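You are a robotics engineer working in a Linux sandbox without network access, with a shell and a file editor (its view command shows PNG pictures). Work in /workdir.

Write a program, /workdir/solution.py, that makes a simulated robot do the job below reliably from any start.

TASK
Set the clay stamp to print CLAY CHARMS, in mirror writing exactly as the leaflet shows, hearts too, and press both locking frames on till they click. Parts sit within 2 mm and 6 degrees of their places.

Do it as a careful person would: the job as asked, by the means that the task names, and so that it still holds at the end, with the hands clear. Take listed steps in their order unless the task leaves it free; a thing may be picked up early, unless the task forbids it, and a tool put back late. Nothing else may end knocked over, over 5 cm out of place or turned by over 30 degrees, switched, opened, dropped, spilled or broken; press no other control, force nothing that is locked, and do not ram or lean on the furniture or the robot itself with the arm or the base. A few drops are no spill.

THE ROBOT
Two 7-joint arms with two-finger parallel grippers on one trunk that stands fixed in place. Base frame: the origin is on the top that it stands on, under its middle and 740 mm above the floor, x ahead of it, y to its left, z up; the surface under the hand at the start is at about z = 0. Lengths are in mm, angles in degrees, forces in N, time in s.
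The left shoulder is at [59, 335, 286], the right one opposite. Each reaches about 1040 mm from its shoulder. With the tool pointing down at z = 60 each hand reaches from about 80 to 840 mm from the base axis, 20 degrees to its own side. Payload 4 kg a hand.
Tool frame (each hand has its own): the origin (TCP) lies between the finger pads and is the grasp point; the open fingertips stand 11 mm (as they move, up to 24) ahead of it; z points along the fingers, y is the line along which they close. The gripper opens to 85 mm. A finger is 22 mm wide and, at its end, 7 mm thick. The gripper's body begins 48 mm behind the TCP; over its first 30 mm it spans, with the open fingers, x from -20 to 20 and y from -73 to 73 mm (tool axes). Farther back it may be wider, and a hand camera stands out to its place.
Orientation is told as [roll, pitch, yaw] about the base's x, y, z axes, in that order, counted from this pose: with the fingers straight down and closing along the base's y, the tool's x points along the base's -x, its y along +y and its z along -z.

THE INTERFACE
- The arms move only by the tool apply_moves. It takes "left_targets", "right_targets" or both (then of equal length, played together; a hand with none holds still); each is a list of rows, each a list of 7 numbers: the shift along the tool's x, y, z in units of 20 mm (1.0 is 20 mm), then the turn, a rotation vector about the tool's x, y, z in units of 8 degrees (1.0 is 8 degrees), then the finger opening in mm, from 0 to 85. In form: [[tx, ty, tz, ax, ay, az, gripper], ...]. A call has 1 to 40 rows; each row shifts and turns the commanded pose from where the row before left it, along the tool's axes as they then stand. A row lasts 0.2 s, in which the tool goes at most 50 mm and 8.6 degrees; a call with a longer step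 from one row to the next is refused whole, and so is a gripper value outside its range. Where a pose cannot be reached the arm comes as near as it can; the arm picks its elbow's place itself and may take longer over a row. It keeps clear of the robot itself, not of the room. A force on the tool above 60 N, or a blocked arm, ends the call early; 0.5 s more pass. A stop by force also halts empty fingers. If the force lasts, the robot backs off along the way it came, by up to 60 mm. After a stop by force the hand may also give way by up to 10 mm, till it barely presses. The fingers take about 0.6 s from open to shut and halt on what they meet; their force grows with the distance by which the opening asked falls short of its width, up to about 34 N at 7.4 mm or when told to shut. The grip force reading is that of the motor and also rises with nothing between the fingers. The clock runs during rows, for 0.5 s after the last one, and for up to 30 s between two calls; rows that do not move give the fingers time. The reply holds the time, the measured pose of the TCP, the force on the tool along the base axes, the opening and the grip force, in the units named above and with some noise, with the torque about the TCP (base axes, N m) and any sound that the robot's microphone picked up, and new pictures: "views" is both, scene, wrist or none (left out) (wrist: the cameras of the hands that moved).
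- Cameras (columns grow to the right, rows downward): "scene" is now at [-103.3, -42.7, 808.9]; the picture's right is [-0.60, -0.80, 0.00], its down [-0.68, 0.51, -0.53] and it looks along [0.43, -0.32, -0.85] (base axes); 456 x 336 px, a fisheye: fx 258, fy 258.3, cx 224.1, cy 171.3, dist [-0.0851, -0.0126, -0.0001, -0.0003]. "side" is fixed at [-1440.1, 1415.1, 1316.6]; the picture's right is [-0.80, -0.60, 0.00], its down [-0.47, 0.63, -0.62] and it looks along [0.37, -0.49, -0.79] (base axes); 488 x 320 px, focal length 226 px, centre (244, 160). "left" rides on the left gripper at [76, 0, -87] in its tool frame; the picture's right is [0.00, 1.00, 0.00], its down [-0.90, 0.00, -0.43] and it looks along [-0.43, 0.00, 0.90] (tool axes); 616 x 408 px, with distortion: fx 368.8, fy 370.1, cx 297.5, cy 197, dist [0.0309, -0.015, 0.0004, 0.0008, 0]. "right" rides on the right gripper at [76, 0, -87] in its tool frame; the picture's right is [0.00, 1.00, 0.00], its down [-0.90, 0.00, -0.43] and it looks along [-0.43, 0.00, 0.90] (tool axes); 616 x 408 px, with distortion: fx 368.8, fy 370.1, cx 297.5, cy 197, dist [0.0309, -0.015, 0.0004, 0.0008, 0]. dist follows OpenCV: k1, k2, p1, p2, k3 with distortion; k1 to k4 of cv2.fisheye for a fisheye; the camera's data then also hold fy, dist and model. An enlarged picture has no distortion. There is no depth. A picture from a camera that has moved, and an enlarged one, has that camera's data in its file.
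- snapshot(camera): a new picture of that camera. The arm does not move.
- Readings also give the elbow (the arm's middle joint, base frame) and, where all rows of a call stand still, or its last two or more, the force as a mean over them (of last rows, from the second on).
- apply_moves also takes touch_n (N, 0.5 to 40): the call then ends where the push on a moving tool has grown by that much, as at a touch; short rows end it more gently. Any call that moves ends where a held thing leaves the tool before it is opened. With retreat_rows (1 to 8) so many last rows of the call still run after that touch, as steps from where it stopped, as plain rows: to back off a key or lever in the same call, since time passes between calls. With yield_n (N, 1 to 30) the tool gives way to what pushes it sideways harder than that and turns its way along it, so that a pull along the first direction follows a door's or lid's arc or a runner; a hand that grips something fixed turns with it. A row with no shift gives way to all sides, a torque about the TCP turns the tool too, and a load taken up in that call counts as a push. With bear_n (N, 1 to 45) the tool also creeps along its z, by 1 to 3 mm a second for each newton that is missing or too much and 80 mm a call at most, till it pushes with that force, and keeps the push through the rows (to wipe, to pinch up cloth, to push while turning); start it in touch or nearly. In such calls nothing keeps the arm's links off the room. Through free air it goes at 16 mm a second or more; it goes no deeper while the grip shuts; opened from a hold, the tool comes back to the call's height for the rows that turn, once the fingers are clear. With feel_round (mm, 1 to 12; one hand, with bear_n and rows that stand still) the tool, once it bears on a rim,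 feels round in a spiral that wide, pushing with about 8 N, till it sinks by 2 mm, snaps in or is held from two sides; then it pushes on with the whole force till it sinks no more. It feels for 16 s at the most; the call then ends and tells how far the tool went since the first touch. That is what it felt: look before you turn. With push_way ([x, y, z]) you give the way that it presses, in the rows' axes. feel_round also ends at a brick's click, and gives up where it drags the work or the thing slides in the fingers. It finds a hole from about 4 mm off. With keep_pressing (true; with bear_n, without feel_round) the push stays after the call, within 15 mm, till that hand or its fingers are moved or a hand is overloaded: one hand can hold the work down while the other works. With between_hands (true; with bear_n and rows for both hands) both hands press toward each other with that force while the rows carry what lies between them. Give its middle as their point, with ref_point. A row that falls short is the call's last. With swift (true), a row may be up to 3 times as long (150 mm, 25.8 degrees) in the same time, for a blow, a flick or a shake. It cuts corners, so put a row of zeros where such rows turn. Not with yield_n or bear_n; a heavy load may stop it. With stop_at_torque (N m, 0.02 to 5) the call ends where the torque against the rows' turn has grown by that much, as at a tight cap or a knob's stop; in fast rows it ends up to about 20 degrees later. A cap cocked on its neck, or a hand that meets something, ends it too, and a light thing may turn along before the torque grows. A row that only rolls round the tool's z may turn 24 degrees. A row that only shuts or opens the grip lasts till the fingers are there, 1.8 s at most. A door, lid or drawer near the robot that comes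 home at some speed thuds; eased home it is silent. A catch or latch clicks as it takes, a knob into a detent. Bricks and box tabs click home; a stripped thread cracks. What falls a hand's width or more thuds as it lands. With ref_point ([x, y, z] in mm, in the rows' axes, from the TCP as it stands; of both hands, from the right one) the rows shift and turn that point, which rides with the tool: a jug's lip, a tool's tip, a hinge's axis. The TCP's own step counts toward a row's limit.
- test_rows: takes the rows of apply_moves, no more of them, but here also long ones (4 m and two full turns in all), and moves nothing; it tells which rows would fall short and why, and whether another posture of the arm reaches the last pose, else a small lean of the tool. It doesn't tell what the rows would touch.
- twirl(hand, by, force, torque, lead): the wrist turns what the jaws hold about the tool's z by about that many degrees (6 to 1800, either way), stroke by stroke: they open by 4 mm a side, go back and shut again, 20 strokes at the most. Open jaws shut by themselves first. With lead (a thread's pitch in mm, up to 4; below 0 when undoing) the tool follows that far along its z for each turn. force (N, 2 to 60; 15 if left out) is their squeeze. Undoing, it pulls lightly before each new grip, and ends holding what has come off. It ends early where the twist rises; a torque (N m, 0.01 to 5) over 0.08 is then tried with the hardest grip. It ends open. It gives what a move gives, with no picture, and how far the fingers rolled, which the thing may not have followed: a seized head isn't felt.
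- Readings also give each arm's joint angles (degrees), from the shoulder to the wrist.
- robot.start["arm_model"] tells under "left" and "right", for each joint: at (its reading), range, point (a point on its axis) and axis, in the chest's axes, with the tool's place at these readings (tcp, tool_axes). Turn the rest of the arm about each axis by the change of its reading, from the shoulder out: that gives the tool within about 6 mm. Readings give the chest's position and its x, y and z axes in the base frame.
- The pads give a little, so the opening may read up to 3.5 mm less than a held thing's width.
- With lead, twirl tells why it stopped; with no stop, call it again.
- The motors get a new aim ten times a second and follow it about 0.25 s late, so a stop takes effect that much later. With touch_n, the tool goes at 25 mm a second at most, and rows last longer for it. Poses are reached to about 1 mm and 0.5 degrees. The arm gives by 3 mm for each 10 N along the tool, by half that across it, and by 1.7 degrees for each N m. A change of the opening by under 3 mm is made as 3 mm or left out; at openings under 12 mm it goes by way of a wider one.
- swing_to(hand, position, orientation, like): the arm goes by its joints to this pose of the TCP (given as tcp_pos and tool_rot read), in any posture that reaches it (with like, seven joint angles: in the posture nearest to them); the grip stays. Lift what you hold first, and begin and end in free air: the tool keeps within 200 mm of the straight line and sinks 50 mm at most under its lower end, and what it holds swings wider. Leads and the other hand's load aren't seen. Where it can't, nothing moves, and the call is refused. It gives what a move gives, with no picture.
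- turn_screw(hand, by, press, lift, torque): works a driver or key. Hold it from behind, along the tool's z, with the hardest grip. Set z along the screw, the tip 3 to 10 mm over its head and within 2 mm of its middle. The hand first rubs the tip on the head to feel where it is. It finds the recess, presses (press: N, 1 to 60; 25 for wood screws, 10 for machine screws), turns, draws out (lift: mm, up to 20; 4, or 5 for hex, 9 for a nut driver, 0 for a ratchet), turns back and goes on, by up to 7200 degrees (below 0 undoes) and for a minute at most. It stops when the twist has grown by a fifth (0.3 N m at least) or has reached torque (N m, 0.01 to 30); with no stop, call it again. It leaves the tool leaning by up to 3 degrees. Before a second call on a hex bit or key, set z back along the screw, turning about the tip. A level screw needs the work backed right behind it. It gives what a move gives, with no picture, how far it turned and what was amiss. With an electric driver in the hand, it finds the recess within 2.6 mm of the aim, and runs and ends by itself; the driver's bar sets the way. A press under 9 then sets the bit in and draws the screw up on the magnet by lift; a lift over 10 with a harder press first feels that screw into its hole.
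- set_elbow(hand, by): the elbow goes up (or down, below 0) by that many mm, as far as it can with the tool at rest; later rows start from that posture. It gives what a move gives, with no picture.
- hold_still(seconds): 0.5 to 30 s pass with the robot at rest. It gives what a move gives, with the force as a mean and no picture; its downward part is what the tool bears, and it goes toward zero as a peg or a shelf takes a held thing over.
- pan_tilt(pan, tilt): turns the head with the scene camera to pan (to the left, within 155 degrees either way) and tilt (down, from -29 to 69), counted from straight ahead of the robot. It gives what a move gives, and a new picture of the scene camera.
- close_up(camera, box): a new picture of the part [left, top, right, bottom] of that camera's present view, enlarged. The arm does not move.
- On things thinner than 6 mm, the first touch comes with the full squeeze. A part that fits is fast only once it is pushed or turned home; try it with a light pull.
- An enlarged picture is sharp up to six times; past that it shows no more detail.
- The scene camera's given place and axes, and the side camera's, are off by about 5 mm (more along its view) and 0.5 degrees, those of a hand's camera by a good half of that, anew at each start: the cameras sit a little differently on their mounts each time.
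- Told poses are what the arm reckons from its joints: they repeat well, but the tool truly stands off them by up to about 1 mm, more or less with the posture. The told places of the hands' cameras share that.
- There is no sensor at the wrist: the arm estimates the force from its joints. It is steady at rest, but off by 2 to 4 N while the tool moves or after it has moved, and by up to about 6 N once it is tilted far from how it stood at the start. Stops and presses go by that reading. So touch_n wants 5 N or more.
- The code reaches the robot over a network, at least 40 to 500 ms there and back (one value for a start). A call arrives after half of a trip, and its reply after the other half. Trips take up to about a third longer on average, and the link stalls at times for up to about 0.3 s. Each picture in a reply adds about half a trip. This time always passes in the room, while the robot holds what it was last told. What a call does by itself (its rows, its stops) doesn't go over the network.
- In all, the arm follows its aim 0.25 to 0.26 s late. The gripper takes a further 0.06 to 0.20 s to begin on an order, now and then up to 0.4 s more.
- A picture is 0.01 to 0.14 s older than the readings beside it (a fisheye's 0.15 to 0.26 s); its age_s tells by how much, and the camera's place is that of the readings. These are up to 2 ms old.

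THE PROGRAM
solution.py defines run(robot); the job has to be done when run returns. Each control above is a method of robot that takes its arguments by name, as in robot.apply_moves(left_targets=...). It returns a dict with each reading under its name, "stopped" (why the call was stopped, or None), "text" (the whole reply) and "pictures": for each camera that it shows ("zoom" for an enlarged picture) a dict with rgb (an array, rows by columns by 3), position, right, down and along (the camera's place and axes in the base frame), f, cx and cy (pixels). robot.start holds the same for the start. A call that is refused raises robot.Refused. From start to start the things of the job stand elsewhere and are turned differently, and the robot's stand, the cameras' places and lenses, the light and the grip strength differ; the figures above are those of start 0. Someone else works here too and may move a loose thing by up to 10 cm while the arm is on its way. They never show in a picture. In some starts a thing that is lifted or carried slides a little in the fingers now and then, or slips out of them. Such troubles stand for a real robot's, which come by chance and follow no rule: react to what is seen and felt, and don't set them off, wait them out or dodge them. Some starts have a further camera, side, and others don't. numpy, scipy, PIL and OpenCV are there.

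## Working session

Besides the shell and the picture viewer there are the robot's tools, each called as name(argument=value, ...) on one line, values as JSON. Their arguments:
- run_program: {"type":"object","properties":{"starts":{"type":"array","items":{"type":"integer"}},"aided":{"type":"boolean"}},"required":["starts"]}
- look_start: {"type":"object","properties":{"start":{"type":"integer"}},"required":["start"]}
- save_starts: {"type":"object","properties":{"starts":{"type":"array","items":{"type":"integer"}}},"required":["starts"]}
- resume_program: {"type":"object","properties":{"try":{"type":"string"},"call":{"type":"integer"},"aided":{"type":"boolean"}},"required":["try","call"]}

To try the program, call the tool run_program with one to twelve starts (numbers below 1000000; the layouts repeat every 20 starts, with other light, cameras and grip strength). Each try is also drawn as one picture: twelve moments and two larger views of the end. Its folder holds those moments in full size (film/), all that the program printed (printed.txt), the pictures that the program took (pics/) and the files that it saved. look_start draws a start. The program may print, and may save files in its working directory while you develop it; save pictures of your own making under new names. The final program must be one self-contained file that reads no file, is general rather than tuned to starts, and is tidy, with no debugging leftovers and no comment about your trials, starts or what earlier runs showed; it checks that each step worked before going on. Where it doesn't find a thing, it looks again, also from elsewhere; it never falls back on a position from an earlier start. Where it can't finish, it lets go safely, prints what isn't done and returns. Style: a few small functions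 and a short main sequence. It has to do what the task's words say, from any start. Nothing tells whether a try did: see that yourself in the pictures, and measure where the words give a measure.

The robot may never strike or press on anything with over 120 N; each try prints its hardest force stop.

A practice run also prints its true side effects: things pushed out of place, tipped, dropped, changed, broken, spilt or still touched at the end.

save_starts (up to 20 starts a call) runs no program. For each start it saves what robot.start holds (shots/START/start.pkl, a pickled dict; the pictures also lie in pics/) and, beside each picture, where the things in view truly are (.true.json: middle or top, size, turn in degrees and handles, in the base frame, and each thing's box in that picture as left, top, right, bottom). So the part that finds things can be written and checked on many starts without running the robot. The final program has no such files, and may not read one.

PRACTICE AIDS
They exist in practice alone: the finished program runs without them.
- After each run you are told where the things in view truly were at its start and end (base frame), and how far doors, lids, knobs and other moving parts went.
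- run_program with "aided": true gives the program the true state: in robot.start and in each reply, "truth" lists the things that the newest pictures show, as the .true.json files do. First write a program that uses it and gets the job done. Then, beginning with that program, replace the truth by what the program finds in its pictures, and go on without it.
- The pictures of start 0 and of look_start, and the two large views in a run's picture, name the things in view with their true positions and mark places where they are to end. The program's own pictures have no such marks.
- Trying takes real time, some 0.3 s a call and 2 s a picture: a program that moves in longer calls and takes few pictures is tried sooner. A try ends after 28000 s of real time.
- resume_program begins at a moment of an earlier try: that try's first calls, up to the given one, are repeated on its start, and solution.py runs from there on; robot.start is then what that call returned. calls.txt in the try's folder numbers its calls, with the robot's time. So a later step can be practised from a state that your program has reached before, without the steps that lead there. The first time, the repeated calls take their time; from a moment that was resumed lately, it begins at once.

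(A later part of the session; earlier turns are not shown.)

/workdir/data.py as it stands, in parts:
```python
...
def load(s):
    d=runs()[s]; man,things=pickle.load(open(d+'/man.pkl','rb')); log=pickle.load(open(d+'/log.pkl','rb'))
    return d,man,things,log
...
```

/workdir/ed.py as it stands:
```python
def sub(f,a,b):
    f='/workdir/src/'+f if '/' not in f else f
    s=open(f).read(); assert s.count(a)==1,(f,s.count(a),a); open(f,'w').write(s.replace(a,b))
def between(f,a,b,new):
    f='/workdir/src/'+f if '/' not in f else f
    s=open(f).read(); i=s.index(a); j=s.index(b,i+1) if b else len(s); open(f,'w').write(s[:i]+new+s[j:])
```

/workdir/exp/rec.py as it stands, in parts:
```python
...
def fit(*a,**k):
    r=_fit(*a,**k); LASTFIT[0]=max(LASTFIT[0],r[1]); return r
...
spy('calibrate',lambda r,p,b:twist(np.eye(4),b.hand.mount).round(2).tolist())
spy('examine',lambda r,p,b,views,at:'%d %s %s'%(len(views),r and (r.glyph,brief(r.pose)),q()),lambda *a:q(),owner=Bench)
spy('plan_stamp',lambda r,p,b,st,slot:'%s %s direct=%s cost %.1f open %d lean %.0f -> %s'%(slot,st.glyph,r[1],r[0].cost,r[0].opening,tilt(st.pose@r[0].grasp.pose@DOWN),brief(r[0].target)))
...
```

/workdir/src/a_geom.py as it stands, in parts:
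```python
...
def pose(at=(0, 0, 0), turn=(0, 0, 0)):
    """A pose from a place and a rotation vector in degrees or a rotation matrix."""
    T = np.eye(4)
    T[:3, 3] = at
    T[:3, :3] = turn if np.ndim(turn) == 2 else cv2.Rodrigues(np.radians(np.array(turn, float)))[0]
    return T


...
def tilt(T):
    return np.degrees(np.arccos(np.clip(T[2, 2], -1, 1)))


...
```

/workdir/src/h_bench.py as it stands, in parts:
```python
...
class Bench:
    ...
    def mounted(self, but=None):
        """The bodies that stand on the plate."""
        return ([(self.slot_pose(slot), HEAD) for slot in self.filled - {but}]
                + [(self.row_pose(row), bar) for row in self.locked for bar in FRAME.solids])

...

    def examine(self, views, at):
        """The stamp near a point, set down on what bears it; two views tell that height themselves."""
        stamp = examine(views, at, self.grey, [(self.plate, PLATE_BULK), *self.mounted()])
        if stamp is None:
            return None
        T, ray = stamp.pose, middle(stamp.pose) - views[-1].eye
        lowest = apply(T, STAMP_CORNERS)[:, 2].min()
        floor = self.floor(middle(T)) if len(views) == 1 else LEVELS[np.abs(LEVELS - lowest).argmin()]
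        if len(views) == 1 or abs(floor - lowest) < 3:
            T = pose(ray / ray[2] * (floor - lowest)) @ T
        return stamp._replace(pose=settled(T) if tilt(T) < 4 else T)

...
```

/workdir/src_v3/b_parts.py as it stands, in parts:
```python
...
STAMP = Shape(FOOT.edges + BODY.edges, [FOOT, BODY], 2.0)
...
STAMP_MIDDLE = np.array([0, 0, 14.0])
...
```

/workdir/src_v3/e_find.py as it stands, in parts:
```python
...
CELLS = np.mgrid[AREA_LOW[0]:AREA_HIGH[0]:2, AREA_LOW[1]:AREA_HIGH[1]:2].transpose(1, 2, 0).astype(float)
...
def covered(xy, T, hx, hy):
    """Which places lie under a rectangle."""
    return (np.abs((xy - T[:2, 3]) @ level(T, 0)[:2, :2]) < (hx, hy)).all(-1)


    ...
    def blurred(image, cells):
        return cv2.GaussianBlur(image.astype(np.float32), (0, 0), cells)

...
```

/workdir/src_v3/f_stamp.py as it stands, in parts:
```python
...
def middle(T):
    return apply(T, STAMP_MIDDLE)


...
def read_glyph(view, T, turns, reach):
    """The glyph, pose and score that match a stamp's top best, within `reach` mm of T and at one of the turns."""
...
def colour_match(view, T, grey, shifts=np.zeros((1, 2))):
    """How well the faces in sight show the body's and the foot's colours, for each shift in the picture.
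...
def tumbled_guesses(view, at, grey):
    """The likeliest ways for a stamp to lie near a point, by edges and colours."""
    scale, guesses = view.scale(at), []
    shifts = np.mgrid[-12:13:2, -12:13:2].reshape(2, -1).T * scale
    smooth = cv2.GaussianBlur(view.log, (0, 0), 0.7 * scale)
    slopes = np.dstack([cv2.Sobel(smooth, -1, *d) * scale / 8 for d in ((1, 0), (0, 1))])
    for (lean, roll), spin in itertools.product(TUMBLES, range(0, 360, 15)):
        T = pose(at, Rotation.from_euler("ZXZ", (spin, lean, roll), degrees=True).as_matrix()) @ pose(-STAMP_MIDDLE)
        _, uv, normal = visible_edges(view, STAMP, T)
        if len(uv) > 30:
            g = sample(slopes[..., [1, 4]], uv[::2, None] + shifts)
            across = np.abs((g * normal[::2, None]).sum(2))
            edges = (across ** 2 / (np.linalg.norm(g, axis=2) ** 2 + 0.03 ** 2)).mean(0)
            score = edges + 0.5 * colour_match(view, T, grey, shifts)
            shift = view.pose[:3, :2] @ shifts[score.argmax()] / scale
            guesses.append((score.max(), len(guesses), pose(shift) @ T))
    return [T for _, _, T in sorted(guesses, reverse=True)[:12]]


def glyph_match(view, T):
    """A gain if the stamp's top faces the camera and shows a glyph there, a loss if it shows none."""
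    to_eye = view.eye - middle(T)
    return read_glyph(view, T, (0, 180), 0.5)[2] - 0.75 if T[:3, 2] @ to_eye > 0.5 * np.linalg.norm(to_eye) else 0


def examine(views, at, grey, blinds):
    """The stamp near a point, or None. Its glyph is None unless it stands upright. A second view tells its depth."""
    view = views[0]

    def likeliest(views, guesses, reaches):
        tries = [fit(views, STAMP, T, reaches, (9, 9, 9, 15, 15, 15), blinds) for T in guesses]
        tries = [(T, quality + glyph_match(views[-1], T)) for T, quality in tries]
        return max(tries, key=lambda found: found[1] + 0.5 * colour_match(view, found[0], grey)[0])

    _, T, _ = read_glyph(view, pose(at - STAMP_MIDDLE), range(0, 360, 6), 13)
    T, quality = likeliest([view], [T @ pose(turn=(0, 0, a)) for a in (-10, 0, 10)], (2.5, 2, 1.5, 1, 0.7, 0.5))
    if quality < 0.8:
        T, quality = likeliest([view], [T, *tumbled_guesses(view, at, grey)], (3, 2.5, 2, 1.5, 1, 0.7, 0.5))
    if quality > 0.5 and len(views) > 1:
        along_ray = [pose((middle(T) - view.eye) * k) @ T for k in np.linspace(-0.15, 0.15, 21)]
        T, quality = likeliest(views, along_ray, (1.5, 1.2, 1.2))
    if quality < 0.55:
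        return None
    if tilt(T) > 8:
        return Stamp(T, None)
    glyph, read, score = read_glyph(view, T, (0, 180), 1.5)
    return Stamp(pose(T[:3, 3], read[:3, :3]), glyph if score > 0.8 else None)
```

```bash
cd /workdir && cat src/i_work.py src/z_main.py
```

```text
# ---------------------------------------------------------------- taking and setting down

def held_bodies(hand, view):
    if not hand.load:
        return []
    T = view.tool @ np.linalg.inv(hand.load.grasp)
    return [(T, solid) for solid in ((FOOT, HEAD) if hand.load.shape is STAMP else FRAME.solids)]


def two_views(hand, tool, at, half, opening):
    """Looks at a point from beside and from the place where the hand starts down to the tool pose."""
    views = []
    for T in (backed(tool, 60) @ pose((-40, 0, 0)), backed(tool)):
        hand.hover(off_mast(T) if not views else T, opening)
        views.append(hand.look(at, half))
    return views


def take(hand, shape, thing, plan):
    """Grips a thing and lifts it a little. Returns False, with open fingers, if it resists that pull."""
    tool = thing @ plan.grasp.pose
    hand.travel(backed(tool, 35), plan.opening)
    arrived = hand.feel(tool, 12)
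    if arrived:
        hand.grip(0)
    if not 0.62 * plan.grasp.width < hand.width < plan.grasp.width + 2.5:
        hand.misses.append(tool)
        hand.grip(plan.opening)
        raise Trouble("the grip missed" if arrived else "the fingers met something on the way down")
    hand.load = Load(shape, np.linalg.inv(thing) @ hand.tool, round(hand.width), thing)
    if hand.feel(raised(hand.aim, 8), 10):
        return True
    if not hand.holds():
        raise Trouble("the load slipped out")
    release(hand)
    return False


def measure_load(hand, view):
    """Finds how the load really lies between the pads. It may have slid or pitched, the less the likelier."""
    load, best = hand.load, (0.3, None)
    held = pose((0, -np.linalg.inv(load.grasp)[1, 3], -15)) @ np.linalg.inv(load.grasp)
    reaches = (1.5, 1, 0.7, 0.5) if load.shape is STAMP else (4, 3, 2, 1, 0.7, 0.5)
    slides = np.array(list(itertools.product(range(-6, 7), (0, 3, 6, 9), range(-20, 21, 4))))
    for cost, (x, z, pitch) in sorted(zip(np.abs(slides) @ (0.04, 0.03, 0.01), slides.tolist())):
        if 1 - cost > best[0]:
            guess = view.tool @ pose((x, 0, z + 15), (0, pitch, 0)) @ held
            T, quality = fit([view], load.shape, guess, reaches, np.array([1, 1, 1, 2, 2, 2]) * reaches[0] / 1.5)
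            best = max(best, (quality - cost, T), key=lambda found: found[0])
    if best[1] is None:
        raise Trouble("what the hand holds can't be made out")
    hand.load = load._replace(grasp=np.linalg.inv(best[1]) @ view.tool)


def lower(hand, target, near):
    """Lowers the load onto its target, feeling round if it catches. Returns whether it came that near."""
    goal = target @ hand.load.grasp
    hand.glide(line(hand.aim, hand.lifted(goal), 10))
    hand.feel(raised(goal, -0.3), 10)
    if hand.tool[2, 3] - goal[2, 3] > near:
        hand.press(8, feel_round=2)
    if not hand.holds():
        raise Trouble("the load slipped out")
    return hand.tool[2, 3] - goal[2, 3] < near


def release(hand):
    hand.grip(hand.load.width + 8)
    hand.load = None
    hand.glide(line(hand.aim, backed(hand.aim, 15), 15))
    hand.rise()


def set_down(hand, target):
    hand.hover(target @ hand.load.grasp)
    lower(hand, target, np.inf)
    release(hand)


def let_go(hand):
    """Sets what is still held back where it was taken, and lifts the hand clear."""
    hand.grip(hand.opening)
    if hand.holds():
        set_down(hand, hand.load.home)
    hand.load = None
    hand.rise()


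# ---------------------------------------------------------------- the steps

def plan_stamp(bench, stamp, slot):
    """A plan that puts the stamp in the slot, else one that stands it where it can be taken better."""
    terrain, tool, glyph = bench.terrain(but=stamp), bench.hand.aim, LAYOUT[slot[0]][slot[1]]
    pockets = [(0, bench.slot_pose(slot) @ pose(turn=(0, 0, turn))) for turn in (0, 180)
               if stamp.glyph == glyph and (turn == 0 or glyph in SYMMETRIC)]
    stages = functools.partial(terrain.stages, terrain.free_spots([stamp.pose, bench.plate]), STAMP_CORNERS)
    fallen = tilt(stamp.pose) > 25
    return first_plan(terrain, tool, stamp.pose, [
        (pockets, stamp_grasps(20, 170)),
        (stages(UPRIGHT) + stages(TIPPED if fallen else [], 0.4), stamp_grasps(100, 80)),
        (stages(LYING if fallen else []), stamp_grasps(100, 80)),
        (stages(UPRIGHT) + stages(LYING, 0.4) + stages([stamp.pose[:3, :3]], 3), stamp_pinches())])


def choose_stamp(bench, glyph):
    """What strayed onto the plate comes first, then a stamp with that glyph, then one that can't be read."""
    def distance(stamp):
        return tilt(stamp.pose) * 10 + gap(stamp.pose, bench.plate)

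    strays = [stamp for stamp in bench.stamps if covered(middle(stamp.pose)[:2], bench.plate, 92, 54)]
    fitting, unread = ([stamp for stamp in bench.stamps if stamp.glyph == g] for g in (glyph, None))
    if not strays + fitting + unread:
        bench.stamps = []
        recheck(bench)
        raise Trouble(f"no stamp {glyph} is in sight")
    return min(strays or fitting or unread, key=distance)


def set_stamp(bench, slot):
    """Moves one stamp: into the slot if it can go there at once, else to a better place."""
    hand, rough = bench.hand, choose_stamp(bench, LAYOUT[slot[0]][slot[1]])
    plan, _ = plan_stamp(bench, rough, slot)
    at = middle(rough.pose)
    stamp = bench.examine(two_views(hand, rough.pose @ plan.grasp.pose, at, 36, plan.opening), at)
    bench.stamps = [other for other in bench.stamps if other is not rough]
    if stamp is None:
        raise Trouble("a stamp is not where it was")
    pockets = {other for other in SLOTS if bench.sits_in(stamp, other)}
    if pockets:
        bench.filled |= pockets
        return
    if stamp.glyph not in (None, rough.glyph):
        bench.stamps.append(stamp)
        return
    plan, direct = plan_stamp(bench, stamp, slot)
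    if not take(hand, STAMP, stamp.pose, plan):
        raise Trouble("a stamp is stuck")
    if direct:
        insert(bench, slot, np.linalg.inv(bench.plate) @ plan.target)
    else:
        set_down(hand, plan.target)
        bench.stamps.append(Stamp(settled(plan.target), stamp.glyph))


def fit_on_plate(bench, place, half, near):
    """Measures the load over its place, which is given in the plate's axes, and brings it down there."""
    hand = bench.hand
    look_at_plate(bench, bench.plate @ place @ hand.load.grasp)
    for _ in range(2):
        hand.hover(bench.plate @ place @ hand.load.grasp)
        view = hand.look(apply(hand.tool, (0, 0, 35)), half)
        measure_load(hand, view)
        fit_plate(bench, [view], [bench.plate], (1.5, 1, 0.7), held_bodies(hand, view))
        if lower(hand, bench.plate @ place, near):
            return release(hand)
    raise Trouble("a part won't go into its place")


def insert(bench, slot, place):
    """Lowers the held stamp into its pocket, lets go and checks how it sits."""
    hand = bench.hand
    fit_on_plate(bench, place, 55, 3.5)
    hand.hover(hand.aim @ pose((-25, 0, -15)))
    at = middle(bench.slot_pose(slot))
    if not seated(bench, hand.look(at, 30), slot):
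        raise Trouble("a stamp doesn't sit in its pocket")
    bench.filled.add(slot)


def seated(bench, view, slot):
    blinds = [(bench.plate, PLATE_BULK), *bench.mounted(but=slot)]
    T, quality = fit([view], STAMP, bench.slot_pose(slot), (1.5, 1, 0.7, 0.5), (3, 3, 3, 4, 4, 4), blinds)
    glyph, _, score = read_glyph(view, T, (0,), 1)
    return quality > 0.45 and score > 0.8 and bench.sits_in(Stamp(T, glyph), slot)


def plan_frame(bench, frame, row):
    """A plan that puts the frame on the row, if one is given, else one that lays it where it can be taken better."""
    terrain = bench.terrain()
    seats = [(0, bench.row_pose(row) @ pose(turn=(0, 0, turn))) for turn in (0, 180) if row is not None]
    spots = terrain.free_spots([frame, bench.plate])
    stages = [(cost, T) for roll in (0, -30, 30, -55, 55)
              for cost, T in terrain.stages(spots, FRAME_BULK.corners, [(roll, 0, 0)], abs(roll) / 30)
              if terrain.over(apply(T, FRAME.points), 8, -1)]
    return first_plan(terrain, bench.hand.aim, frame,
                      [(seats, frame_grasps(ACROSS)), (stages, frame_grasps(BY_AN_END + BY_A_BAR))])


def look_at_frame(bench, rough):
    """The frame's pose, from two pictures taken side by side across it."""
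    hand, views = bench.hand, []
    tool = min((level(rough, rough[2, 3] + 105) @ pose(turn=(0, 0, turn)) @ DOWN for turn in (0, 180)),
               key=lambda T: angle(T, hand.aim) + 999 * (not reachable(pulled_in(T))))
    inward = np.sign(tool[:3, 1] @ (SHOULDER - tool[:3, 3]))
    for aside in (70, 0):
        hand.hover(off_mast(pulled_in(tool @ pose((-20, 0, 0))) @ pose((0, inward * aside, 0))), 85)
        views.append(hand.look())
    others = bench.frames + [bench.row_pose(row) for row in bench.locked]
    frame, quality = examine_frame(views, rough, bench.grey, others, [(bench.plate, PLATE_BULK), *bench.mounted()])
    if quality < 0.5:
        raise Trouble("a frame is not where it was")
    return frame


def set_frame(bench, rough, row):
    """Moves one frame: onto the row and home if it can go there at once, else to a better place."""
    hand, bench.frames = bench.hand, [T for T in bench.frames if T is not rough]
    frame = look_at_frame(bench, rough)
    plan, direct = plan_frame(bench, frame, row)
    if not take(hand, FRAME, frame, plan):
        rows = {row for row in range(2) if bench.sits_on(frame, row)}
        if not rows:
            raise Trouble("a frame is stuck")
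        bench.locked |= rows
    elif direct:
        fit_on_plate(bench, np.linalg.inv(bench.plate) @ plan.target, 120, 4)
        press_frame(bench, row)
    else:
        set_down(hand, plan.target)
        bench.frames.append(level(plan.target, bench.floor(plan.target[:3, 3])))


def choose_frame(bench, row):
    """The frame that lies farthest to the row's side."""
    if not bench.frames:
        raise Trouble("no frame is in sight")
    return min(bench.frames, key=lambda T: gap(T, bench.row_pose(row)) - gap(T, bench.row_pose(1 - row)))


def press_frame(bench, row):
    """Presses on the frame's long bars, a fingertip on either side of the stamps, till it clicks."""
    hand, top = bench.hand, raised(bench.row_pose(row), 10)
    tool = min((backed(top @ pose(turn=(0, 0, turn)) @ DOWN, tip(24)) for turn in (0, 180)),
               key=lambda T: angle(T, hand.aim))
    hand.travel(backed(tool, 25), 24)
    hand.heard = ""
    hand.feel(tool, 6)
    if gap(hand.tool, tool) > 5:
        raise Trouble("a frame stands too high")
    for force in (32, 44):
        hand.press(force)
        if "snap" in hand.heard or "click" in hand.heard:
            bench.locked.add(row)
            break
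    hand.follow(line(hand.aim, raised(hand.aim, 10), 5))
    hand.grip(36)
    if row not in bench.locked:
        raise Trouble("a frame did not click")


def frame_seated(bench, view, row):
    heads = [(bench.slot_pose(slot), HEAD) for slot in bench.filled]
    T, quality = fit([view], FRAME, bench.row_pose(row), (3, 2, 1.5, 1), (3, 3, 3, 2, 2, 2), heads)
    return quality > 0.45 and bench.sits_on(T, row)


def inspect(bench):
    """Looks at the plate from up to three places. Returns the filled slots and locked rows that look amiss."""
    hand, slots, rows = bench.hand, set(bench.filled), set(bench.locked)
    for x in (0, -45, 45):
        if slots or rows:
            hand.hover(tool_pose(apply(bench.plate, (x, -28, 100)), heading(bench.plate) - 90), 85)
            view = hand.look()
            fit_plate(bench, [view], shifted(bench.plate, (-4, 0, 4), (-3, 0, 3)), (3, 2, 1.5, 1))
            slots = {slot for slot in slots if not seated(bench, hand.look(middle(bench.slot_pose(slot)), 30), slot)}
            rows = {row for row in rows if not frame_seated(bench, view, row)}
    return slots, rows


def recheck(bench):
    """Makes sure that the stamps of the open rows still sit in their pockets."""
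    amiss = {slot for slot in inspect(bench)[0] if slot[0] not in bench.locked}
    if amiss:
        bench.filled -= amiss
        raise Trouble("a stamp no longer sits in its pocket")


# ---------------------------------------------------------------- the job

MOST_STEPS, MOST_TRIES = 70, 13


def next_step(bench):
    """Clears the plate, sets the stamps row by row, then the frames."""
    strays = [T for T in bench.frames if covered(apply(T, FRAME.points)[:, :2], bench.plate, 88, 50).any()]
    empty = [slot for slot in SLOTS if slot not in bench.filled]
    if strays:
        set_frame(bench, strays[0], None)
    elif empty:
        set_stamp(bench, empty[0])
    else:
        recheck(bench)
        row = min({0, 1} - bench.locked)
        set_frame(bench, choose_frame(bench, row), row)


def work(bench):
    """Surveys the table and goes on from where the job stands. What looks amiss at the end counts as not done."""
    let_go(bench.hand)
    survey(bench)
    while len(bench.locked) < 2 and bench.steps < MOST_STEPS:
        bench.steps += 1
        next_step(bench)
    slots, rows = inspect(bench)
    bench.filled -= slots
    bench.locked -= rows


def withdraw(hand):
    let_go(hand)
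    hand.hover(raised(hand.aim, 150))


def attempt(robot, step, *args):
    """Whether the step ran to its end."""
    try:
        step(*args)
    except (Trouble, robot.Refused) as trouble:
        print(f"Interrupted: {trouble}")
        return False
    return True


def report(bench):
    for row, column in sorted(set(SLOTS) - bench.filled):
        print(f"Not done: the stamp {LAYOUT[row][column]} in row {row + 1}, pocket {column + 1}")
    for row in sorted({0, 1} - bench.locked):
        print(f"Not done: the frame of row {row + 1}")


def run(robot):
    bench = Bench(robot)
    attempt(robot, park_right_arm, robot)
    for _ in range(MOST_TRIES):
        if attempt(robot, work, bench):
            break
    attempt(robot, withdraw, bench.hand)
    report(bench)
```

```bash
cd /workdir && cat src/e_find.py && cat t61.py t62.py t59.py ed.py
```

```text
# ---------------------------------------------------------------- finding things in pictures

AREA_LOW, AREA_HIGH = np.array([0, -390]), np.array([1080, 400])
CELLS = np.mgrid[AREA_LOW[0]:AREA_HIGH[0]:2, AREA_LOW[1]:AREA_HIGH[1]:2].transpose(1, 2, 0).astype(float)

# Warmth (log of red over blue) beside that of the grey table.
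CREAM, TAN = 0.16, 0.5


def warmth(log):
    return log[..., 0] - log[..., 2]


def ramp(x, zero, one):
    return np.clip((x - zero) / (one - zero), 0, 1).astype(np.float32)


def top_view(views, z):
    """The plane at height z in log colours, each cell from the steepest view of it; nan where unseen."""
    points = np.dstack([CELLS, np.full(CELLS.shape[:2], z)])
    out, nearest = np.full(points.shape, np.nan, np.float32), np.full(points.shape[:2], np.inf)
    for view in views:
        distance = np.linalg.norm(CELLS - view.eye[:2], axis=2)
        better = view.shows(points) & (distance < nearest)
        out[better], nearest[better] = sample(view.log, view.project(points[better])), distance[better]
    return out


def best_place(likeness, rings, turns):
    """The place and turn at which nested rectangles (half sizes and weight) match a map best."""
    n = int(np.hypot(*rings[0][:2]) / 2) + 1
    grid, best = np.mgrid[-n:n + 1, -n:n + 1].transpose(1, 2, 0) * 2.0, []
    for turn in turns:
        x, y = np.abs(grid @ pose(turn=(0, 0, turn))[:2, :2]).transpose(2, 0, 1)
        kernel = np.zeros(x.shape, np.float32)
        for hx, hy, weight in rings:
            kernel[(x <= hx) & (y <= hy)] = weight
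        kernel /= np.where(kernel > 0, kernel[kernel > 0].sum(), -kernel[kernel < 0].sum())
        score = cv2.filter2D(np.nan_to_num(likeness), -1, kernel, borderType=cv2.BORDER_CONSTANT)
        best.append((score.max(), turn, *CELLS.reshape(-1, 2)[score.argmax()]))
    score, turn, x, y = max(best)
    return pose((x, y, 0), (0, 0, turn)), score


def covered(xy, T, hx, hy):
    """Which places lie under a rectangle."""
    return (np.abs((xy - T[:2, 3]) @ level(T, 0)[:2, :2]) < (hx, hy)).all(-1)


def boardlike(top, grey):
    return ramp(np.abs(warmth(top) - grey - TAN), 0.3, 0.12)


def find_board(views, grey):
    T, score = best_place(boardlike(top_view(views, BOARD_Z), grey), [(416, 166, -1), (400, 150, 1), (380, 130, 0)],
                          np.arange(-20, 21, 2))
    if score < 0.3:
        raise Trouble("the board is not in sight")
    return level(fit(views, BOARD, T, (10, 6, 4, 3), (30, 30, 0.1, 0.01, 0.01, 5))[0], TABLE_Z)


def find_leaflet(views, grey):
    """The corner of the leaflet's easel that is nearest to the work; the easel lies beyond and right of it."""
    top = top_view(views, TABLE_Z)
    white = (top[..., 1] > np.nanmedian(top[..., 1]) + 0.18) & (np.abs(warmth(top) - grey - 0.06) < 0.06)
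    white &= (CELLS[..., 0] > 300) & (CELLS[..., 1] < -150)
    white = cv2.morphologyEx(white.astype(np.uint8), cv2.MORPH_OPEN, np.ones((3, 3)))
    _, labels, stats, _ = cv2.connectedComponentsWithStats(white)
    paper = CELLS[white.astype(bool) & (np.maximum(*stats[:, 2:4].T) > 40)[labels]]
    return np.array([paper[:, 0].min(), paper[:, 1].max()]) if len(paper) else (np.inf, 0)


def find_plate(views, grey, turn):
    """The plate's rough pose, turned by less than a right angle from the given heading."""
    top = top_view(views, BOARD_Z + PLATE_THICK)
    T, score = best_place(1 - boardlike(top, grey), [(102, 64, -1), (90, 52, 1)], turn + np.arange(-90, 90, 4))
    if score < 0.3:
        raise Trouble("the plate is not in sight")
    return raised(T, BOARD_Z)


def orangeness(log, grey):
    return ramp(warmth(log) - grey, 0.62, 0.8) * ramp(log[..., 0] - log[..., 1], 0.3, 0.45)


def find_frames(views, grey, taken, floor):
    """The rough poses of the frames that lie outside the taken cells, each as if flat on the floor at its place."""
    orange, frames = orangeness(top_view(views, BOARD_Z + 6), grey), []
    orange[taken] = 0
    for _ in range(2):
        T, score = best_place(orange, [(97, 25, -1), (87, 16, 1), (68, 8, 0)], np.arange(-90, 90, 2))
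        orange[covered(CELLS, T, 95, 23)] = 0
        if score > 0.25:
            ray = min((view.eye - T[:3, 3] for view in views), key=np.linalg.norm)
            T = pose(ray / ray[2] * (floor(T[:3, 3]) - BOARD_Z)) @ raised(T, BOARD_Z)
            frames.append(best_fit(views, FRAME, shifted(T, (-3, 3), (-2, 0, 2)), (3, 3, 2, 2), (9, 9, 1, 1, 3, 4))[0])
    return frames


def frame_outline(view, T):
    """The pixels that a frame covers, at half size."""
    image = np.zeros(view.clear[::2, ::2].shape, np.float32)
    for corners in np.clip(view.project(apply(T, FRAME_CORNERS)), -9000, 9000):
        cv2.fillConvexPoly(image, cv2.convexHull((corners * 8).astype(np.int32)), 1, shift=4)
    return image


def examine_frame(views, rough, grey, others, blinds):
    """The pose and fit of a frame that lies or leans near a rough pose: by its colour first, then by its edges."""
    def placed(d):
        turn = Rotation.from_euler("xyz", d[3:], degrees=True).as_matrix()
        return level(rough, BOARD_Z + 5) @ pose(d[:3], turn) @ pose((0, 0, -5))

    def votes(view):
        free = view.clear[::2, ::2] * np.prod([1 - frame_outline(view, T) for T in others], 0, np.float32)
        return (cv2.GaussianBlur(orangeness(view.log[::2, ::2], grey), (0, 0), 1.5) - 0.4) * free

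    def misfit(d):
        return -sum(np.vdot(frame_outline(view, placed(d)), vote) for view, vote in voted)

    voted = [(view, votes(view)) for view in views]
    bounds = [(-25, 25), (-25, 25), (-10, 50), (-100, 100), (-25, 25), (-12, 12)]
    searches = [differential_evolution(misfit, bounds, popsize=10, recombination=0.95, seed=seed, polish=False)
                for seed in range(3)]
    T = placed(min(searches, key=lambda search: search.fun).x)
    return best_fit(views, FRAME, shifted(T, (-2, 0, 2), (0,), (-2, 0, 2)), (2, 1.5, 1, 1), (4, 4, 4, 4, 3, 3), blinds)


def stamp_spots(views, grey, board, taken):
    """Places on the table where something of about a stamp's size shows a body's cream or a foot's pale tan."""
    def blurred(image, cells):
        return cv2.GaussianBlur(image.astype(np.float32), (0, 0), cells)

    top, spots = top_view(views, 28), []
    warm, tan = warmth(top) - grey, boardlike(top, grey)
    bright = top[..., 1] - np.nanmedian(top[..., 1][tan > 0.5])
    body = ramp(bright, 0.15, 0.4) * ramp(np.abs(warm - CREAM - 0.02), 0.15, 0.08)
    pale = np.nan_to_num(bright * tan).clip(0)
    off_table = blurred((warm > 0.1) & ~covered(CELLS, board, 420, 170), 10) > 0.4
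    likeness = np.fmax(body, ramp(pale - blurred(pale, 15), 0.18, 0.33)) * ~(taken | off_table)
    for _ in range(30):
        score = blurred(likeness, 3)
        if score.max() < 0.17:
            break
        spots.append(np.r_[CELLS.reshape(-1, 2)[score.argmax()], 28])
        likeness[np.linalg.norm(CELLS - spots[-1][:2], axis=2) < 16] = 0
    return spots
from t59 import *
import functools
src=open('src/f_stamp.py').read(); i=src.index('def tumbled_guesses'); j=src.index('def glyph_match')
exec(src[i:j].replace('[:12]','[:120]'))
cases=pickle.load(open('t60.pkl','rb'))
neg=[k for k,c in enumerate(cases) if len(c['idx'])==1 and 'None q' in c['was']]
chosen=[k for k in range(len(cases)) if k not in neg]+[k for k in neg if not cases[k]['clipped']][::8]
@functools.lru_cache(2)
def getlog(d): return pickle.load(open(d+'/log.pkl','rb'))
def views_of(c): return [mkview(globals(),c['d'],getlog(c['d']),i,c['mount']) for i in c['idx']]
def bench_of(c):
    b=Bench.__new__(Bench); b.filled=c['filled']; b.locked=set(); b.plate=c['plate']; b.board=c['board']; b.grey=c['grey']; return b
if __name__=='__main__':
    a=int(sys.argv[1]); out={}; t0=time.time()
    for k in sorted(chosen)[a::2]:
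        c=cases[k]; vs=views_of(c); v=vs[0]; b=bench_of(c); blinds=[(b.plate,PLATE_BULK),*b.mounted()]
        res=[]
        for G in tumbled_guesses(v,c['at'],b.grey):
            T,q=fit([v],STAMP,G,(3,2.5,2,1.5,1,0.7,0.5),(9,9,9,15,15,15),blinds)
            res.append((G,T,q,colour_match(v,T,b.grey)[0],glyph_match(vs[-1],T) if q>0.45 else 0))
        out[k]=res; pickle.dump(out,open('t61_%d.pkl'%a,'wb'))
    print(len(out),time.time()-t0)
from t61 import *
R={}
for a in (0,1): R.update(pickle.load(open('t61_%d.pkl'%a,'rb')))
sc=lambda r:r[2]+r[4]+0.5*r[3]
neg_q=[]; ranks=[]
for k,res in sorted(R.items()):
    c=cases[k]
    if not res: continue
    best=max(res,key=sc); first=next(i for i,r in enumerate(res) if sc(r)>sc(best)-0.06)
    tops=[max(res[:n],key=sc) for n in (12,30,60,120)]
    if len(c['idx'])==1 and 'None q' in c['was']: neg_q.append([t[2]+t[4] for t in tops]+[best[3],k]); continue
    ranks.append(first)
    if first>=12 or best[2]+best[4]<0.7: print(k,c['d'][5:],c['n'],len(c['idx']),c['was'][-14:],'rank',first,' '.join('%.2f/t%.0f'%(t[2]+t[4],tilt(t[1])) for t in tops),'col%.2f'%best[3],'C' if c['clipped'] else '')
print(len(ranks),np.histogram(ranks,[0,1,3,6,12,30,60,120])[0])
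N=np.array(neg_q); print(len(N),np.percentile(N[:,:4],[50,90,97,100],axis=0)); print(N[N[:,3]>0.55])
from t49 import *
def brief(T): return '(%.1f %.1f %.1f tilt%.0f)'%(*middle(T),tilt(T))
def callof(log,p): return [i for i,l in enumerate(log) if l[0]=='close_up'][p-1]
def setup(d,filled=()):
    log=pickle.load(open(d+'/log.pkl','rb')); ev=parse(d); mount=mount_of(globals(),ev)
    b=Bench.__new__(Bench); b.filled=set(filled); b.locked=set(); _,r,vs,b.grey=next(surveys(d)); b.plate=briefs(globals(),r)[0][0]; b.board=find_board(vs,b.grey)
    return log,mount,b
if __name__=='__main__':
  ims=[]
  for d,ps,at in (('runs/029_start112',(79,80),(360,-85,19)),('runs/029_start112',(91,92),(360,-85,19)),('runs/029_start157',(58,),(476,-65,41)),('runs/029_start157',(59,60),(472,-65,40)),('runs/029_start157',(65,),(476,-65,41))):
    log,mount,b=setup(d)
    views=[mkview(globals(),d,log,callof(log,p),mount) for p in ps]; v=views[0]
    at=v.locate(np.array(v.rgb.shape[1::-1])/2,at[2]); print(d,ps,at)
    gs=tumbled_guesses(v,at,b.grey); blinds=[(b.plate,PLATE_BULK)]
    res=[fit([v],STAMP,T,(3,2.5,2,1.5,1,0.7,0.5),(9,9,9,15,15,15),blinds) for T in gs]
    for G,(T,q) in list(zip(gs,res))[:12]: print('   ',brief(G),'->',brief(T),'q%.2f col%.2f gl%.2f'%(q,colour_match(v,T,b.grey)[0],glyph_match(views[-1],T))) if q>0.6 else None
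    st=b.examine(views,at); print('  =>',st and brief(st.pose))
    im=v.rgb.astype(np.uint8).copy(); ims.append(dots(im,visible_edges(v,STAMP,gs[0])[1],(0,0,255),2))
    if st: dots(im,visible_edges(v,STAMP,st.pose)[1],r=2)
  tile(ims,5,'o.png',0.5)
def sub(f,a,b):
    f='/workdir/src/'+f if '/' not in f else f
    s=open(f).read(); assert s.count(a)==1,(f,s.count(a),a); open(f,'w').write(s.replace(a,b))
def between(f,a,b,new):
    f='/workdir/src/'+f if '/' not in f else f
    s=open(f).read(); i=s.index(a); j=s.index(b,i+1) if b else len(s); open(f,'w').write(s[:i]+new+s[j:])
```

```bash
cd /workdir && cat src/a_geom.py src/b_parts.py src/c_view.py
```

```text
"""Sets the clay stamp to print CLAY CHARMS and presses both locking frames on.

The left hand does the work with its own camera. It surveys the table, fits edge models of the parts to its
pictures, stands fallen stamps up, lowers each stamp into its pocket, then lays the frames on and presses
them till they click. Whenever a check fails, it lets go, surveys again and goes on from there.
"""
import collections
import functools
import itertools

import cv2
import numpy as np
from scipy.optimize import differential_evolution, least_squares
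from scipy.spatial import ConvexHull
from scipy.spatial.transform import Rotation


# ---------------------------------------------------------------- poses (4 x 4, mm and degrees)

def pose(at=(0, 0, 0), turn=(0, 0, 0)):
    """A pose from a place and a rotation vector in degrees or a rotation matrix."""
    T = np.eye(4)
    T[:3, 3] = at
    T[:3, :3] = turn if np.ndim(turn) == 2 else cv2.Rodrigues(np.radians(np.array(turn, float)))[0]
    return T


def apply(T, points):
    return np.asarray(points, float) @ T[:3, :3].T + T[:3, 3]


def twist(A, B):
    """The shift and the turn that lead from A to B, in A's axes."""
    D = np.linalg.inv(A) @ B
    return np.r_[D[:3, 3], Rotation.from_matrix(D[:3, :3]).as_rotvec(degrees=True)]


def gap(A, B):
    return np.linalg.norm(A[:3, 3] - B[:3, 3])


def angle(A, B):
    return np.degrees(np.arccos(np.clip(((A[:3, :3] * B[:3, :3]).sum() - 1) / 2, -1, 1)))


def raised(T, dz):
    return pose((0, 0, dz)) @ T


def heading(T):
    return np.degrees(np.arctan2(T[1, 0] - T[0, 1], T[0, 0] + T[1, 1]))


def tilt(T):
    return np.degrees(np.arccos(np.clip(T[2, 2], -1, 1)))


def level(T, z):
    return pose((T[0, 3], T[1, 3], z), (0, 0, heading(T)))


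def rectangle(hx, hy, z, x=0, y=0):
    return [(x + a * hx, y + b * hy, z) for a, b in ((-1, -1), (1, -1), (1, 1), (-1, 1))]


class Solid:
    """A convex body: its corners, its face planes and its edges."""

    def __init__(self, *rings):
        self.corners = np.array(list(itertools.chain(*rings)), float)
        self.planes = np.unique(ConvexHull(self.corners).equations.round(6), axis=0)
        on = np.abs(self.corners @ self.planes[:, :3].T + self.planes[:, 3]) < 1e-3
        self.edges = [(self.corners[i], self.corners[j])
                      for i, j in itertools.combinations(range(len(on)), 2) if (on[i] & on[j]).sum() == 2]

    def distance(self, points):
        """How far the points lie outside (a lower bound), negative inside."""
        return (points @ self.planes[:, :3].T + self.planes[:, 3]).max(-1)

    def skin(self, spacing):
        """Points on the edges and under the faces, about that far apart."""
        low, high = self.corners.min(0), self.corners.max(0)
        grid = np.stack(np.meshgrid(*(np.arange(a, b, spacing) for a, b in zip(low, high))), -1).reshape(-1, 3)
        lines = [np.linspace(a, b, int(np.linalg.norm(b - a) / spacing) + 2) for a, b in self.edges]
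        return np.concatenate([grid[np.abs(self.distance(grid) + spacing / 2) <= spacing / 2], *lines])

    def hides(self, points, eye, margin=-0.03):
        """Which of the points the body, grown by the margin, hides from the eye."""
        start = points @ self.planes[:, :3].T + self.planes[:, 3] - margin
        slope = (eye - points) @ self.planes[:, :3].T
        cross = -start / np.where(np.abs(slope) < 1e-9, 1e-9, slope)
        enter = np.where(slope < 0, cross, 0).max(1)
        leave = np.where(slope >= 0, cross, 1).min(1)
        return np.maximum(enter, 0) < np.minimum(leave, 1)


def box(hx, hy, z0, z1, x=0, y=0):
    return Solid(rectangle(hx, hy, z0, x, y), rectangle(hx, hy, z1, x, y))


def loop(points):
    return list(zip(points, points[1:] + points[:1]))


class Shape:
    """What a part looks like: sample points on its edges, and the solids that hide them."""

    def __init__(self, edges, solids, spacing):
        self.solids, points, ways = solids, [], []
        for a, b in np.array(edges, float):
            length = np.linalg.norm(b - a)
            n = int(length / spacing + 0.3)
            points += [a + (b - a) * (i + 1) / (n + 1) for i in range(n)]
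            ways += [(b - a) / length] * n
        self.points, self.ways = np.array(points), np.array(ways)


# ---------------------------------------------------------------- the parts, each with its origin under its middle

TABLE_Z, BOARD_Z, PLATE_THICK, POCKET_DEPTH = 0.0, 9.0, 18.0, 10.0
PITCH, ROW_Y, PIN_X = 23.5, 26.0, 79.25

# The leaflet's view from above, upper row first, from left to right; "*" is a heart.
LAYOUT = ("*YALC*", "SMRAHC")
SLOTS = list(itertools.product(range(2), range(6)))
SYMMETRIC = "HS"

FOOT = Solid(rectangle(8.8, 11.3, 0), rectangle(10, 12.5, 1.2), rectangle(10, 12.5, 10))
BODY = Solid(rectangle(10, 9.5, 10), rectangle(10, 9.5, 24.8), rectangle(8.8, 8.3, 26))
STAMP = Shape(FOOT.edges + BODY.edges, [FOOT, BODY], 2.0)
HEAD = box(10, 9.5, 10, 28)
STAMP_CORNERS = np.concatenate([FOOT.corners, BODY.corners])
STAMP_MIDDLE = np.array([0, 0, 14.0])

PLATE_BULK = box(90, 52, 0, PLATE_THICK)
PLATE = Shape(loop(rectangle(90, 52, PLATE_THICK))
              + [e for y in (-ROW_Y, ROW_Y) for e in loop(rectangle(70.25, 14, PLATE_THICK, 0, y))], [], 2.5)
PLATE_ENDS = Shape([((s * x, y - h, PLATE_THICK), (s * x, y + h, PLATE_THICK))
                    for s in (-1, 1) for x, y, h in ((90, 0, 52), (70.25, ROW_Y, 14), (70.25, -ROW_Y, 14))], [], 2.5)
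PINS = [box(3, 3, PLATE_THICK, PLATE_THICK + 8, x, y) for x in (-PIN_X, PIN_X) for y in (-ROW_Y, ROW_Y)]

FRAME_BULK = box(87.25, 16, 0, 10)
FRAME = Shape(FRAME_BULK.edges + box(70.25, 10.4, 0, 10).edges,
              [b for s in (-1, 1) for b in (box(87.25, 2.8, 0, 10, 0, 13.2 * s), box(8.5, 16, 0, 10, 78.75 * s))], 2.5)
FRAME_CORNERS = np.array([solid.corners for solid in FRAME.solids])

BOARD_BULK = box(400, 150, 0, BOARD_Z)
BOARD = Shape(loop(rectangle(400, 150, BOARD_Z)), [], 10)

# The mirrored letters as strokes of 2.5 mm, and the heart's outline.
STROKES = {
    "A": [[(-5.4, -5.9), (0, 5.9), (5.4, -5.9)], [(-3.5, -1.8), (3.5, -1.8)]],
    "C": [[(-4.6, 4.3), (-1.5, 5.8), (1.6, 5.6), (4.2, 3.4), (5.1, 0), (4.2, -3.4), (1.6, -5.6), (-1.5, -5.8),
           (-4.6, -4.3)]],
    "E": [[(-4.3, 5.9), (4.3, 5.9), (4.3, -5.9), (-4.3, -5.9)], [(4.3, 0), (-2.5, 0)]],
    "H": [[(-4.6, -5.9), (-4.6, 5.9)], [(4.6, -5.9), (4.6, 5.9)], [(-4.6, 0), (4.6, 0)]],
    "L": [[(3.9, 5.9), (3.9, -5.9), (-4.6, -5.9)]],
    "M": [[(-5.4, -5.9), (-5.4, 5.9), (0, -1.7), (5.4, 5.9), (5.4, -5.9)]],
    "R": [[(4.3, -5.9), (4.3, 5.9), (-1.3, 5.9), (-3.7, 4.8), (-4.5, 2.7), (-3.6, 0.8), (-1.2, -0.3), (4.3, -0.3)],
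          [(-0.3, -0.3), (-4.9, -5.9)]],
    "S": [[(-4.2, 4.3), (-1.6, 5.7), (1.3, 5.8), (3.8, 4.4), (4.5, 2.6), (2.8, 0.6), (-2.8, -0.6), (-4.5, -2.6),
           (-3.8, -4.4), (-1.3, -5.8), (1.6, -5.7), (4.2, -4.3)]],
    "T": [[(-5.4, 5.9), (5.4, 5.9)], [(0, 5.9), (0, -5.9)]],
    "Y": [[(-5.4, 5.9), (0, 0), (5.4, 5.9)], [(0, 0), (0, -5.9)]],
    "*": [[(0, 3.4), (1.5, 5.5), (3.3, 6), (5.3, 5.3), (6.6, 3), (6.3, 1), (4.8, -1.2), (1.2, -4.5), (0, -6.4),
           (-1.2, -4.5), (-4.8, -1.2), (-6.3, 1), (-6.6, 3), (-5.3, 5.3), (-3.3, 6), (-1.5, 5.5)]],
}


# ---------------------------------------------------------------- pictures and edge fitting

class View:
    """An undistorted picture with its camera; `clear` marks the pixels that the fingers leave free."""

    def __init__(self, picture, mount):
        self.rgb = np.asarray(picture["rgb"], np.float32)
        self.log = np.log(cv2.GaussianBlur(self.rgb, (0, 0), 0.7) + 12)
        axes = np.column_stack([picture[k] for k in ("right", "down", "along")])
        self.told = pose(picture["position"], Rotation.from_matrix(axes).as_matrix())
        self.f, self.centre = picture["f"], np.array([picture["cx"], picture["cy"]]) - 0.5
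        self.clear = np.pad(np.ones(np.subtract(self.rgb.shape[:2], 8), np.uint8), 4)
        self.mount(mount)

    def mount(self, mount):
        self.pose = self.told @ mount
        self.eye = self.pose[:3, 3]

    def project(self, points):
        c = (points - self.eye) @ self.pose[:3, :3]
        return c[..., :2] / np.maximum(c[..., 2:], 1) * self.f + self.centre

    def locate(self, pixels, z):
        """Where the pixels' rays meet the height z."""
        xy = (np.asarray(pixels, float) - self.centre) / self.f
        rays = np.concatenate([xy, np.ones_like(xy[..., :1])], -1) @ self.pose[:3, :3].T
        return self.eye + rays * (z - self.eye[2]) / np.minimum(rays[..., 2:], -1e-3)

    def scale(self, point):
        """Pixels to the millimetre at a point."""
        return self.f / max((point - self.eye) @ self.pose[:3, 2], 20)

    def cover(self, points):
        """Marks the outline of the points as hidden."""
        outline = cv2.convexHull(np.clip(self.project(points), -9000, 9000).round().astype(np.int32))
        cv2.fillConvexPoly(self.clear, outline, 0)
        cv2.polylines(self.clear, [outline], True, 0, int(self.f / 45))

    def shows(self, points, blinds=()):
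        """Which points are in sight; `blinds` are (pose, solid) pairs that may stand in the way."""
        seen = sample(self.clear, self.project(points)) > 0
        for T, solid in blinds:
            back = np.linalg.inv(T)
            seen &= ~solid.hides(apply(back, points), apply(back, self.eye), 0.7)
        return seen


def sample(image, uv):
    """The image at pixel positions of any array shape."""
    flat = np.asarray(uv, np.float32).reshape(-1, 2)
    flat = np.pad(flat, ((0, -len(flat) % 1024), (0, 0))).reshape(-1, 1024, 2)
    out = cv2.remap(image, flat, None, cv2.INTER_LINEAR, borderMode=cv2.BORDER_REPLICATE)
    return out.reshape(-1, *image.shape[2:])[:uv[..., 0].size].reshape(*uv.shape[:-1], *image.shape[2:])


def visible_edges(view, shape, T, blinds=()):
    """The edge samples in sight, with their pixels and the normals of the edges there."""
    eye = apply(np.linalg.inv(T), view.eye)
    seen = view.shows(apply(T, shape.points), blinds)
    for solid in shape.solids:
        seen &= ~solid.hides(shape.points, eye)
    points = shape.points[seen]
    uv = view.project(apply(T, points))
    along = view.project(apply(T, points + shape.ways[seen] * 0.5)) - uv
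    along /= np.maximum(np.linalg.norm(along, axis=1, keepdims=True), 1e-6)
    return points, uv, along[:, ::-1] * (1, -1)


def edge_offsets(view, uv, normal, reach, spread):
    """For each sample, how far along its normal the likeliest colour step lies, and how clear it is."""
    steps = np.arange(-int(reach) - 2, int(reach) + 3)
    across = uv[:, None] + normal[:, None] * steps[:, None]
    along = normal[:, ::-1] * (1, -1)
    profile = sum(sample(view.log, across + along[:, None] * s * spread) for s in (-1, -0.5, 0, 0.5, 1)) / 5
    slope = np.linalg.norm(profile[:, 2:] - profile[:, :-2], axis=2) / 2
    before, here, after = slope[:, :-2], slope[:, 1:-1], slope[:, 2:]
    clear = np.where((here >= before) & (here > after), here ** 2 / (here ** 2 + 0.03 ** 2), 0)
    offset = steps[2:-2] + 0.5 * (after - before) / np.maximum(2 * here - before - after, 1e-6)
    best = (clear * here ** 0.25 * np.exp(-2 * (offset / reach) ** 2)).argmax(1)[:, None]
    return np.take_along_axis(offset, best, 1)[:, 0], np.take_along_axis(clear, best, 1)[:, 0]


def fit(views, shape, T, reaches, free=(50, 50, 50, 30, 30, 30), blinds=()):
    """Moves a shape till its edges lie on the pictures' edges, searching `reaches` mm in turn.

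    `free` is how far each of its six freedoms is expected to go. Returns the pose and the
    share of the visible edge samples that found an edge.
    """
    prior, stiff = T, np.diag(1 / np.square(free))
    for reach in reaches:
        rows, misses, weights, widths = [], [], [], []
        for view in views:
            points, uv, normal = visible_edges(view, shape, T, blinds)
            if len(points) < 12:
                continue
            scale = view.scale(apply(T, points.mean(0)))
            width = max(reach * scale, 2.0)
            offset, clear = edge_offsets(view, uv, normal, width, min(0.6 * scale, 4))
            moved = [view.project(apply(T @ pose(d[:3], d[3:]), points)) for d in np.eye(6) * 0.01]
            rows.append(np.stack([((m - uv) * normal).sum(1) * 100 for m in moved], 1))
            misses.append(offset), weights.append(clear), widths.append(np.full(len(uv), width))
        if not rows:
            return T, 0.0
        J, miss, clear, width = map(np.concatenate, (rows, misses, weights, widths))
        step, off = np.zeros(6), twist(prior, T)
        for soft in (0.7, 0.45, 0.3, 0.25):
            w = clear / (1 + ((miss - J @ step) / (soft * width)) ** 2) ** 2 / width ** 2
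            step = np.linalg.solve(J.T @ (J * w[:, None]) + stiff, J.T @ (w * miss) - stiff @ off)
        T = T @ pose(step[:3], step[3:])
    return T, float(np.mean(clear * (np.abs(miss - J @ step) < 0.4 * width)))


def best_fit(views, shape, guesses, *args, **options):
    return max((fit(views, shape, T, *args, **options) for T in guesses), key=lambda found: found[1])


def shifted(T, xs, ys=(0,), zs=(0,)):
    return [T @ pose(shift) for shift in itertools.product(xs, ys, zs)]
```

```bash
cd /workdir && cp -r src src_v4 && python - <<'E'
from ed import *
sub('f_stamp.py','sorted(guesses, reverse=True)[:12]]','sorted(guesses, reverse=True)[:60]]')
between('f_stamp.py','def examine(','    if tilt(T) > 8:','''def examine(views, at, grey, blinds, known):
    """The stamp near a point, or None; `known` lists poses that it may have. A second view tells its depth.

    Its glyph is None unless it stands upright.
    """
    def likeliest(views, guesses, reaches):
        tries = [fit(views, STAMP, T, reaches, (9, 9, 9, 15, 15, 15), blinds) for T in guesses]
        tries = [(T, quality + glyph_match(views[-1], T)) for T, quality in tries]
        return max(tries, key=lambda found: found[1] + 0.5 * colour_match(view, found[0], grey)[0])

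    view = views[0]
    _, T, _ = read_glyph(view, pose(at - STAMP_MIDDLE), range(0, 360, 6), 13)
    T, quality = likeliest([view], [T @ pose(turn=(0, 0, a)) for a in (-10, 0, 10)], (2.5, 2, 1.5, 1, 0.7, 0.5))
    if quality < 0.8:
        T, quality = likeliest([view], [T, *known, *tumbled_guesses(view, at, grey)], (3, 2.5, 2, 1.5, 1, 0.7, 0.5))
    if quality > 0.5 and len(views) > 1:
        along_ray = [pose((middle(T) - view.eye) * k) @ T for k in np.linspace(-0.15, 0.15, 21)]
        T, quality = likeliest(views, along_ray, (1.5, 1.2, 1.2))
    if quality < (0.55 if colour_match(view, T, grey)[0] > 0.45 else 0.75):
        return None
''')
sub('h_bench.py','def examine(self, views, at):','def examine(self, views, at, known=()):')
sub('h_bench.py','*self.mounted()])\n        if stamp is None','*self.mounted()], known)\n        if stamp is None')
sub('i_work.py','at, 36, plan.opening), at)','at, 36, plan.opening), at, [rough.pose])')
sub('e_find.py','''    off_table = blurred((warm > 0.1) & ~covered(CELLS, board, 420, 170), 10) > 0.4
''','''    off_table = blurred((warm > 0.1) & ~covered(CELLS, board, 420, 170), 10) > 0.4
    off_table |= ~covered(CELLS, board, 600, 350)
''')
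sub('/workdir/exp/rec.py',"lambda r,p,b,views,at:","lambda r,p,b,views,at,*k:")
E
cat t49.py | head -30; cat dev.py | head -30; python - <<'E'
import pickle
c=pickle.load(open('/workdir/t60.pkl','rb')); print(len(c)); print({k:v for k,v in c[5].items() if k not in('mount','plate','board')})
E
```

```text
from lay import *
from cases import *
load_src(globals(),'abcdefgh')
print(sorted(collections.Counter(t['tilt'] for s in range(20) for t in truth(s) if t['name'].endswith('stamp')).items()))
def surveys(d):
    log=pickle.load(open(d+'/log.pkl','rb')); ev=parse(d); mount=mount_of(globals(),ev)
    high=[i for i in range(len(log)) if log[i][0]=='close_up' and log[i][1]['box']==[0,0,616,408] and log[i][2]['pictures']['zoom']['position'][2]>330]
    for n,w,r in ev:
        if w=='survey':
            views=[mkview(globals(),d,log,i,mount) for i in [i for i in high if i<n][-4:]]
            yield n,r,views,np.nanpercentile(warmth(top_view(views,0)),30)
if __name__=='__main__':
    ims=[]
    for d,ks in (('runs/023_start92',(4,5,6)),('runs/023_start81',(0,)),('runs/023_start83',(0,)),('runs/023_start85',(0,)),('runs/023_start94',(0,)),('runs/023_start97',(0,)),('runs/023_start90',(0,))):
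        for k,(n,r,views,grey) in enumerate(surveys(d)):
            if k in ks:
                top=top_view(views,28); bl=boardlike(top,grey); rel=top[...,1]-np.nanmedian(top[...,1][bl>0.5])
                im=np.nan_to_num(np.dstack([bl*np.clip(rel*600,0,255),np.clip(128+rel*300,0,255)*0.5,np.clip(128+rel*300,0,255)*0.5]))
                ims.append(im.transpose(1,0,2)[::-1])
                i,j=(np.array([346,-19])-AREA_LOW)//2
                if '92' in d: print(rel[i-8:i+8:2,j-8:j+8:2].round(2)); print((warmth(top)-grey)[i-2:i+2,j-2:j+2])
            if k>=max(ks): break
    tile(ims,3,'o.png',1)
import json,glob,pickle,os,sys,time
def load_src(g,names):
    for f in sorted(glob.glob('/workdir/src/*.py')):
        if os.path.basename(f)[0] in names: exec(compile(open(f).read(),f,'exec'),g)
import cv2,numpy as np
np.set_printoptions(suppress=True,linewidth=200,precision=2)
def pic(path):
    path=path.replace('.png','')
    p=json.load(open(path+'.json')); p['rgb']=cv2.imread(path+'.png')[...,::-1].copy(); return p
def tile(ims,cols,out,scale=1):
    ims=[cv2.resize(np.clip(i,0,255).astype(np.uint8),None,fx=scale,fy=scale,interpolation=cv2.INTER_AREA if scale<1 else cv2.INTER_CUBIC) for i in ims]
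    h=max(i.shape[0] for i in ims); w=max(i.shape[1] for i in ims)
    M=np.zeros(((len(ims)+cols-1)//cols*h,cols*w,3),np.uint8)
    for k,i in enumerate(ims): M[k//cols*h:k//cols*h+i.shape[0],k%cols*w:k%cols*w+i.shape[1]]=i if i.ndim==3 else i[...,None]
    cv2.imwrite(out,M[...,::-1])
def dots(im,uv,col=(0,255,0),r=1):
    for u,v in uv: cv2.circle(im,(int(u*16),int(v*16)),int(r*16),col,-1,cv2.LINE_AA,4)
    return im
1172
{'d': 'runs/021_start42', 'n': 47, 'idx': [47], 'at': array([ 811.54263594, -206.75893523,   14.        ]), 'grey': np.float32(-0.00056028366), 'filled': set(), 'was': '1 None q0.45', 'clipped': False}
```

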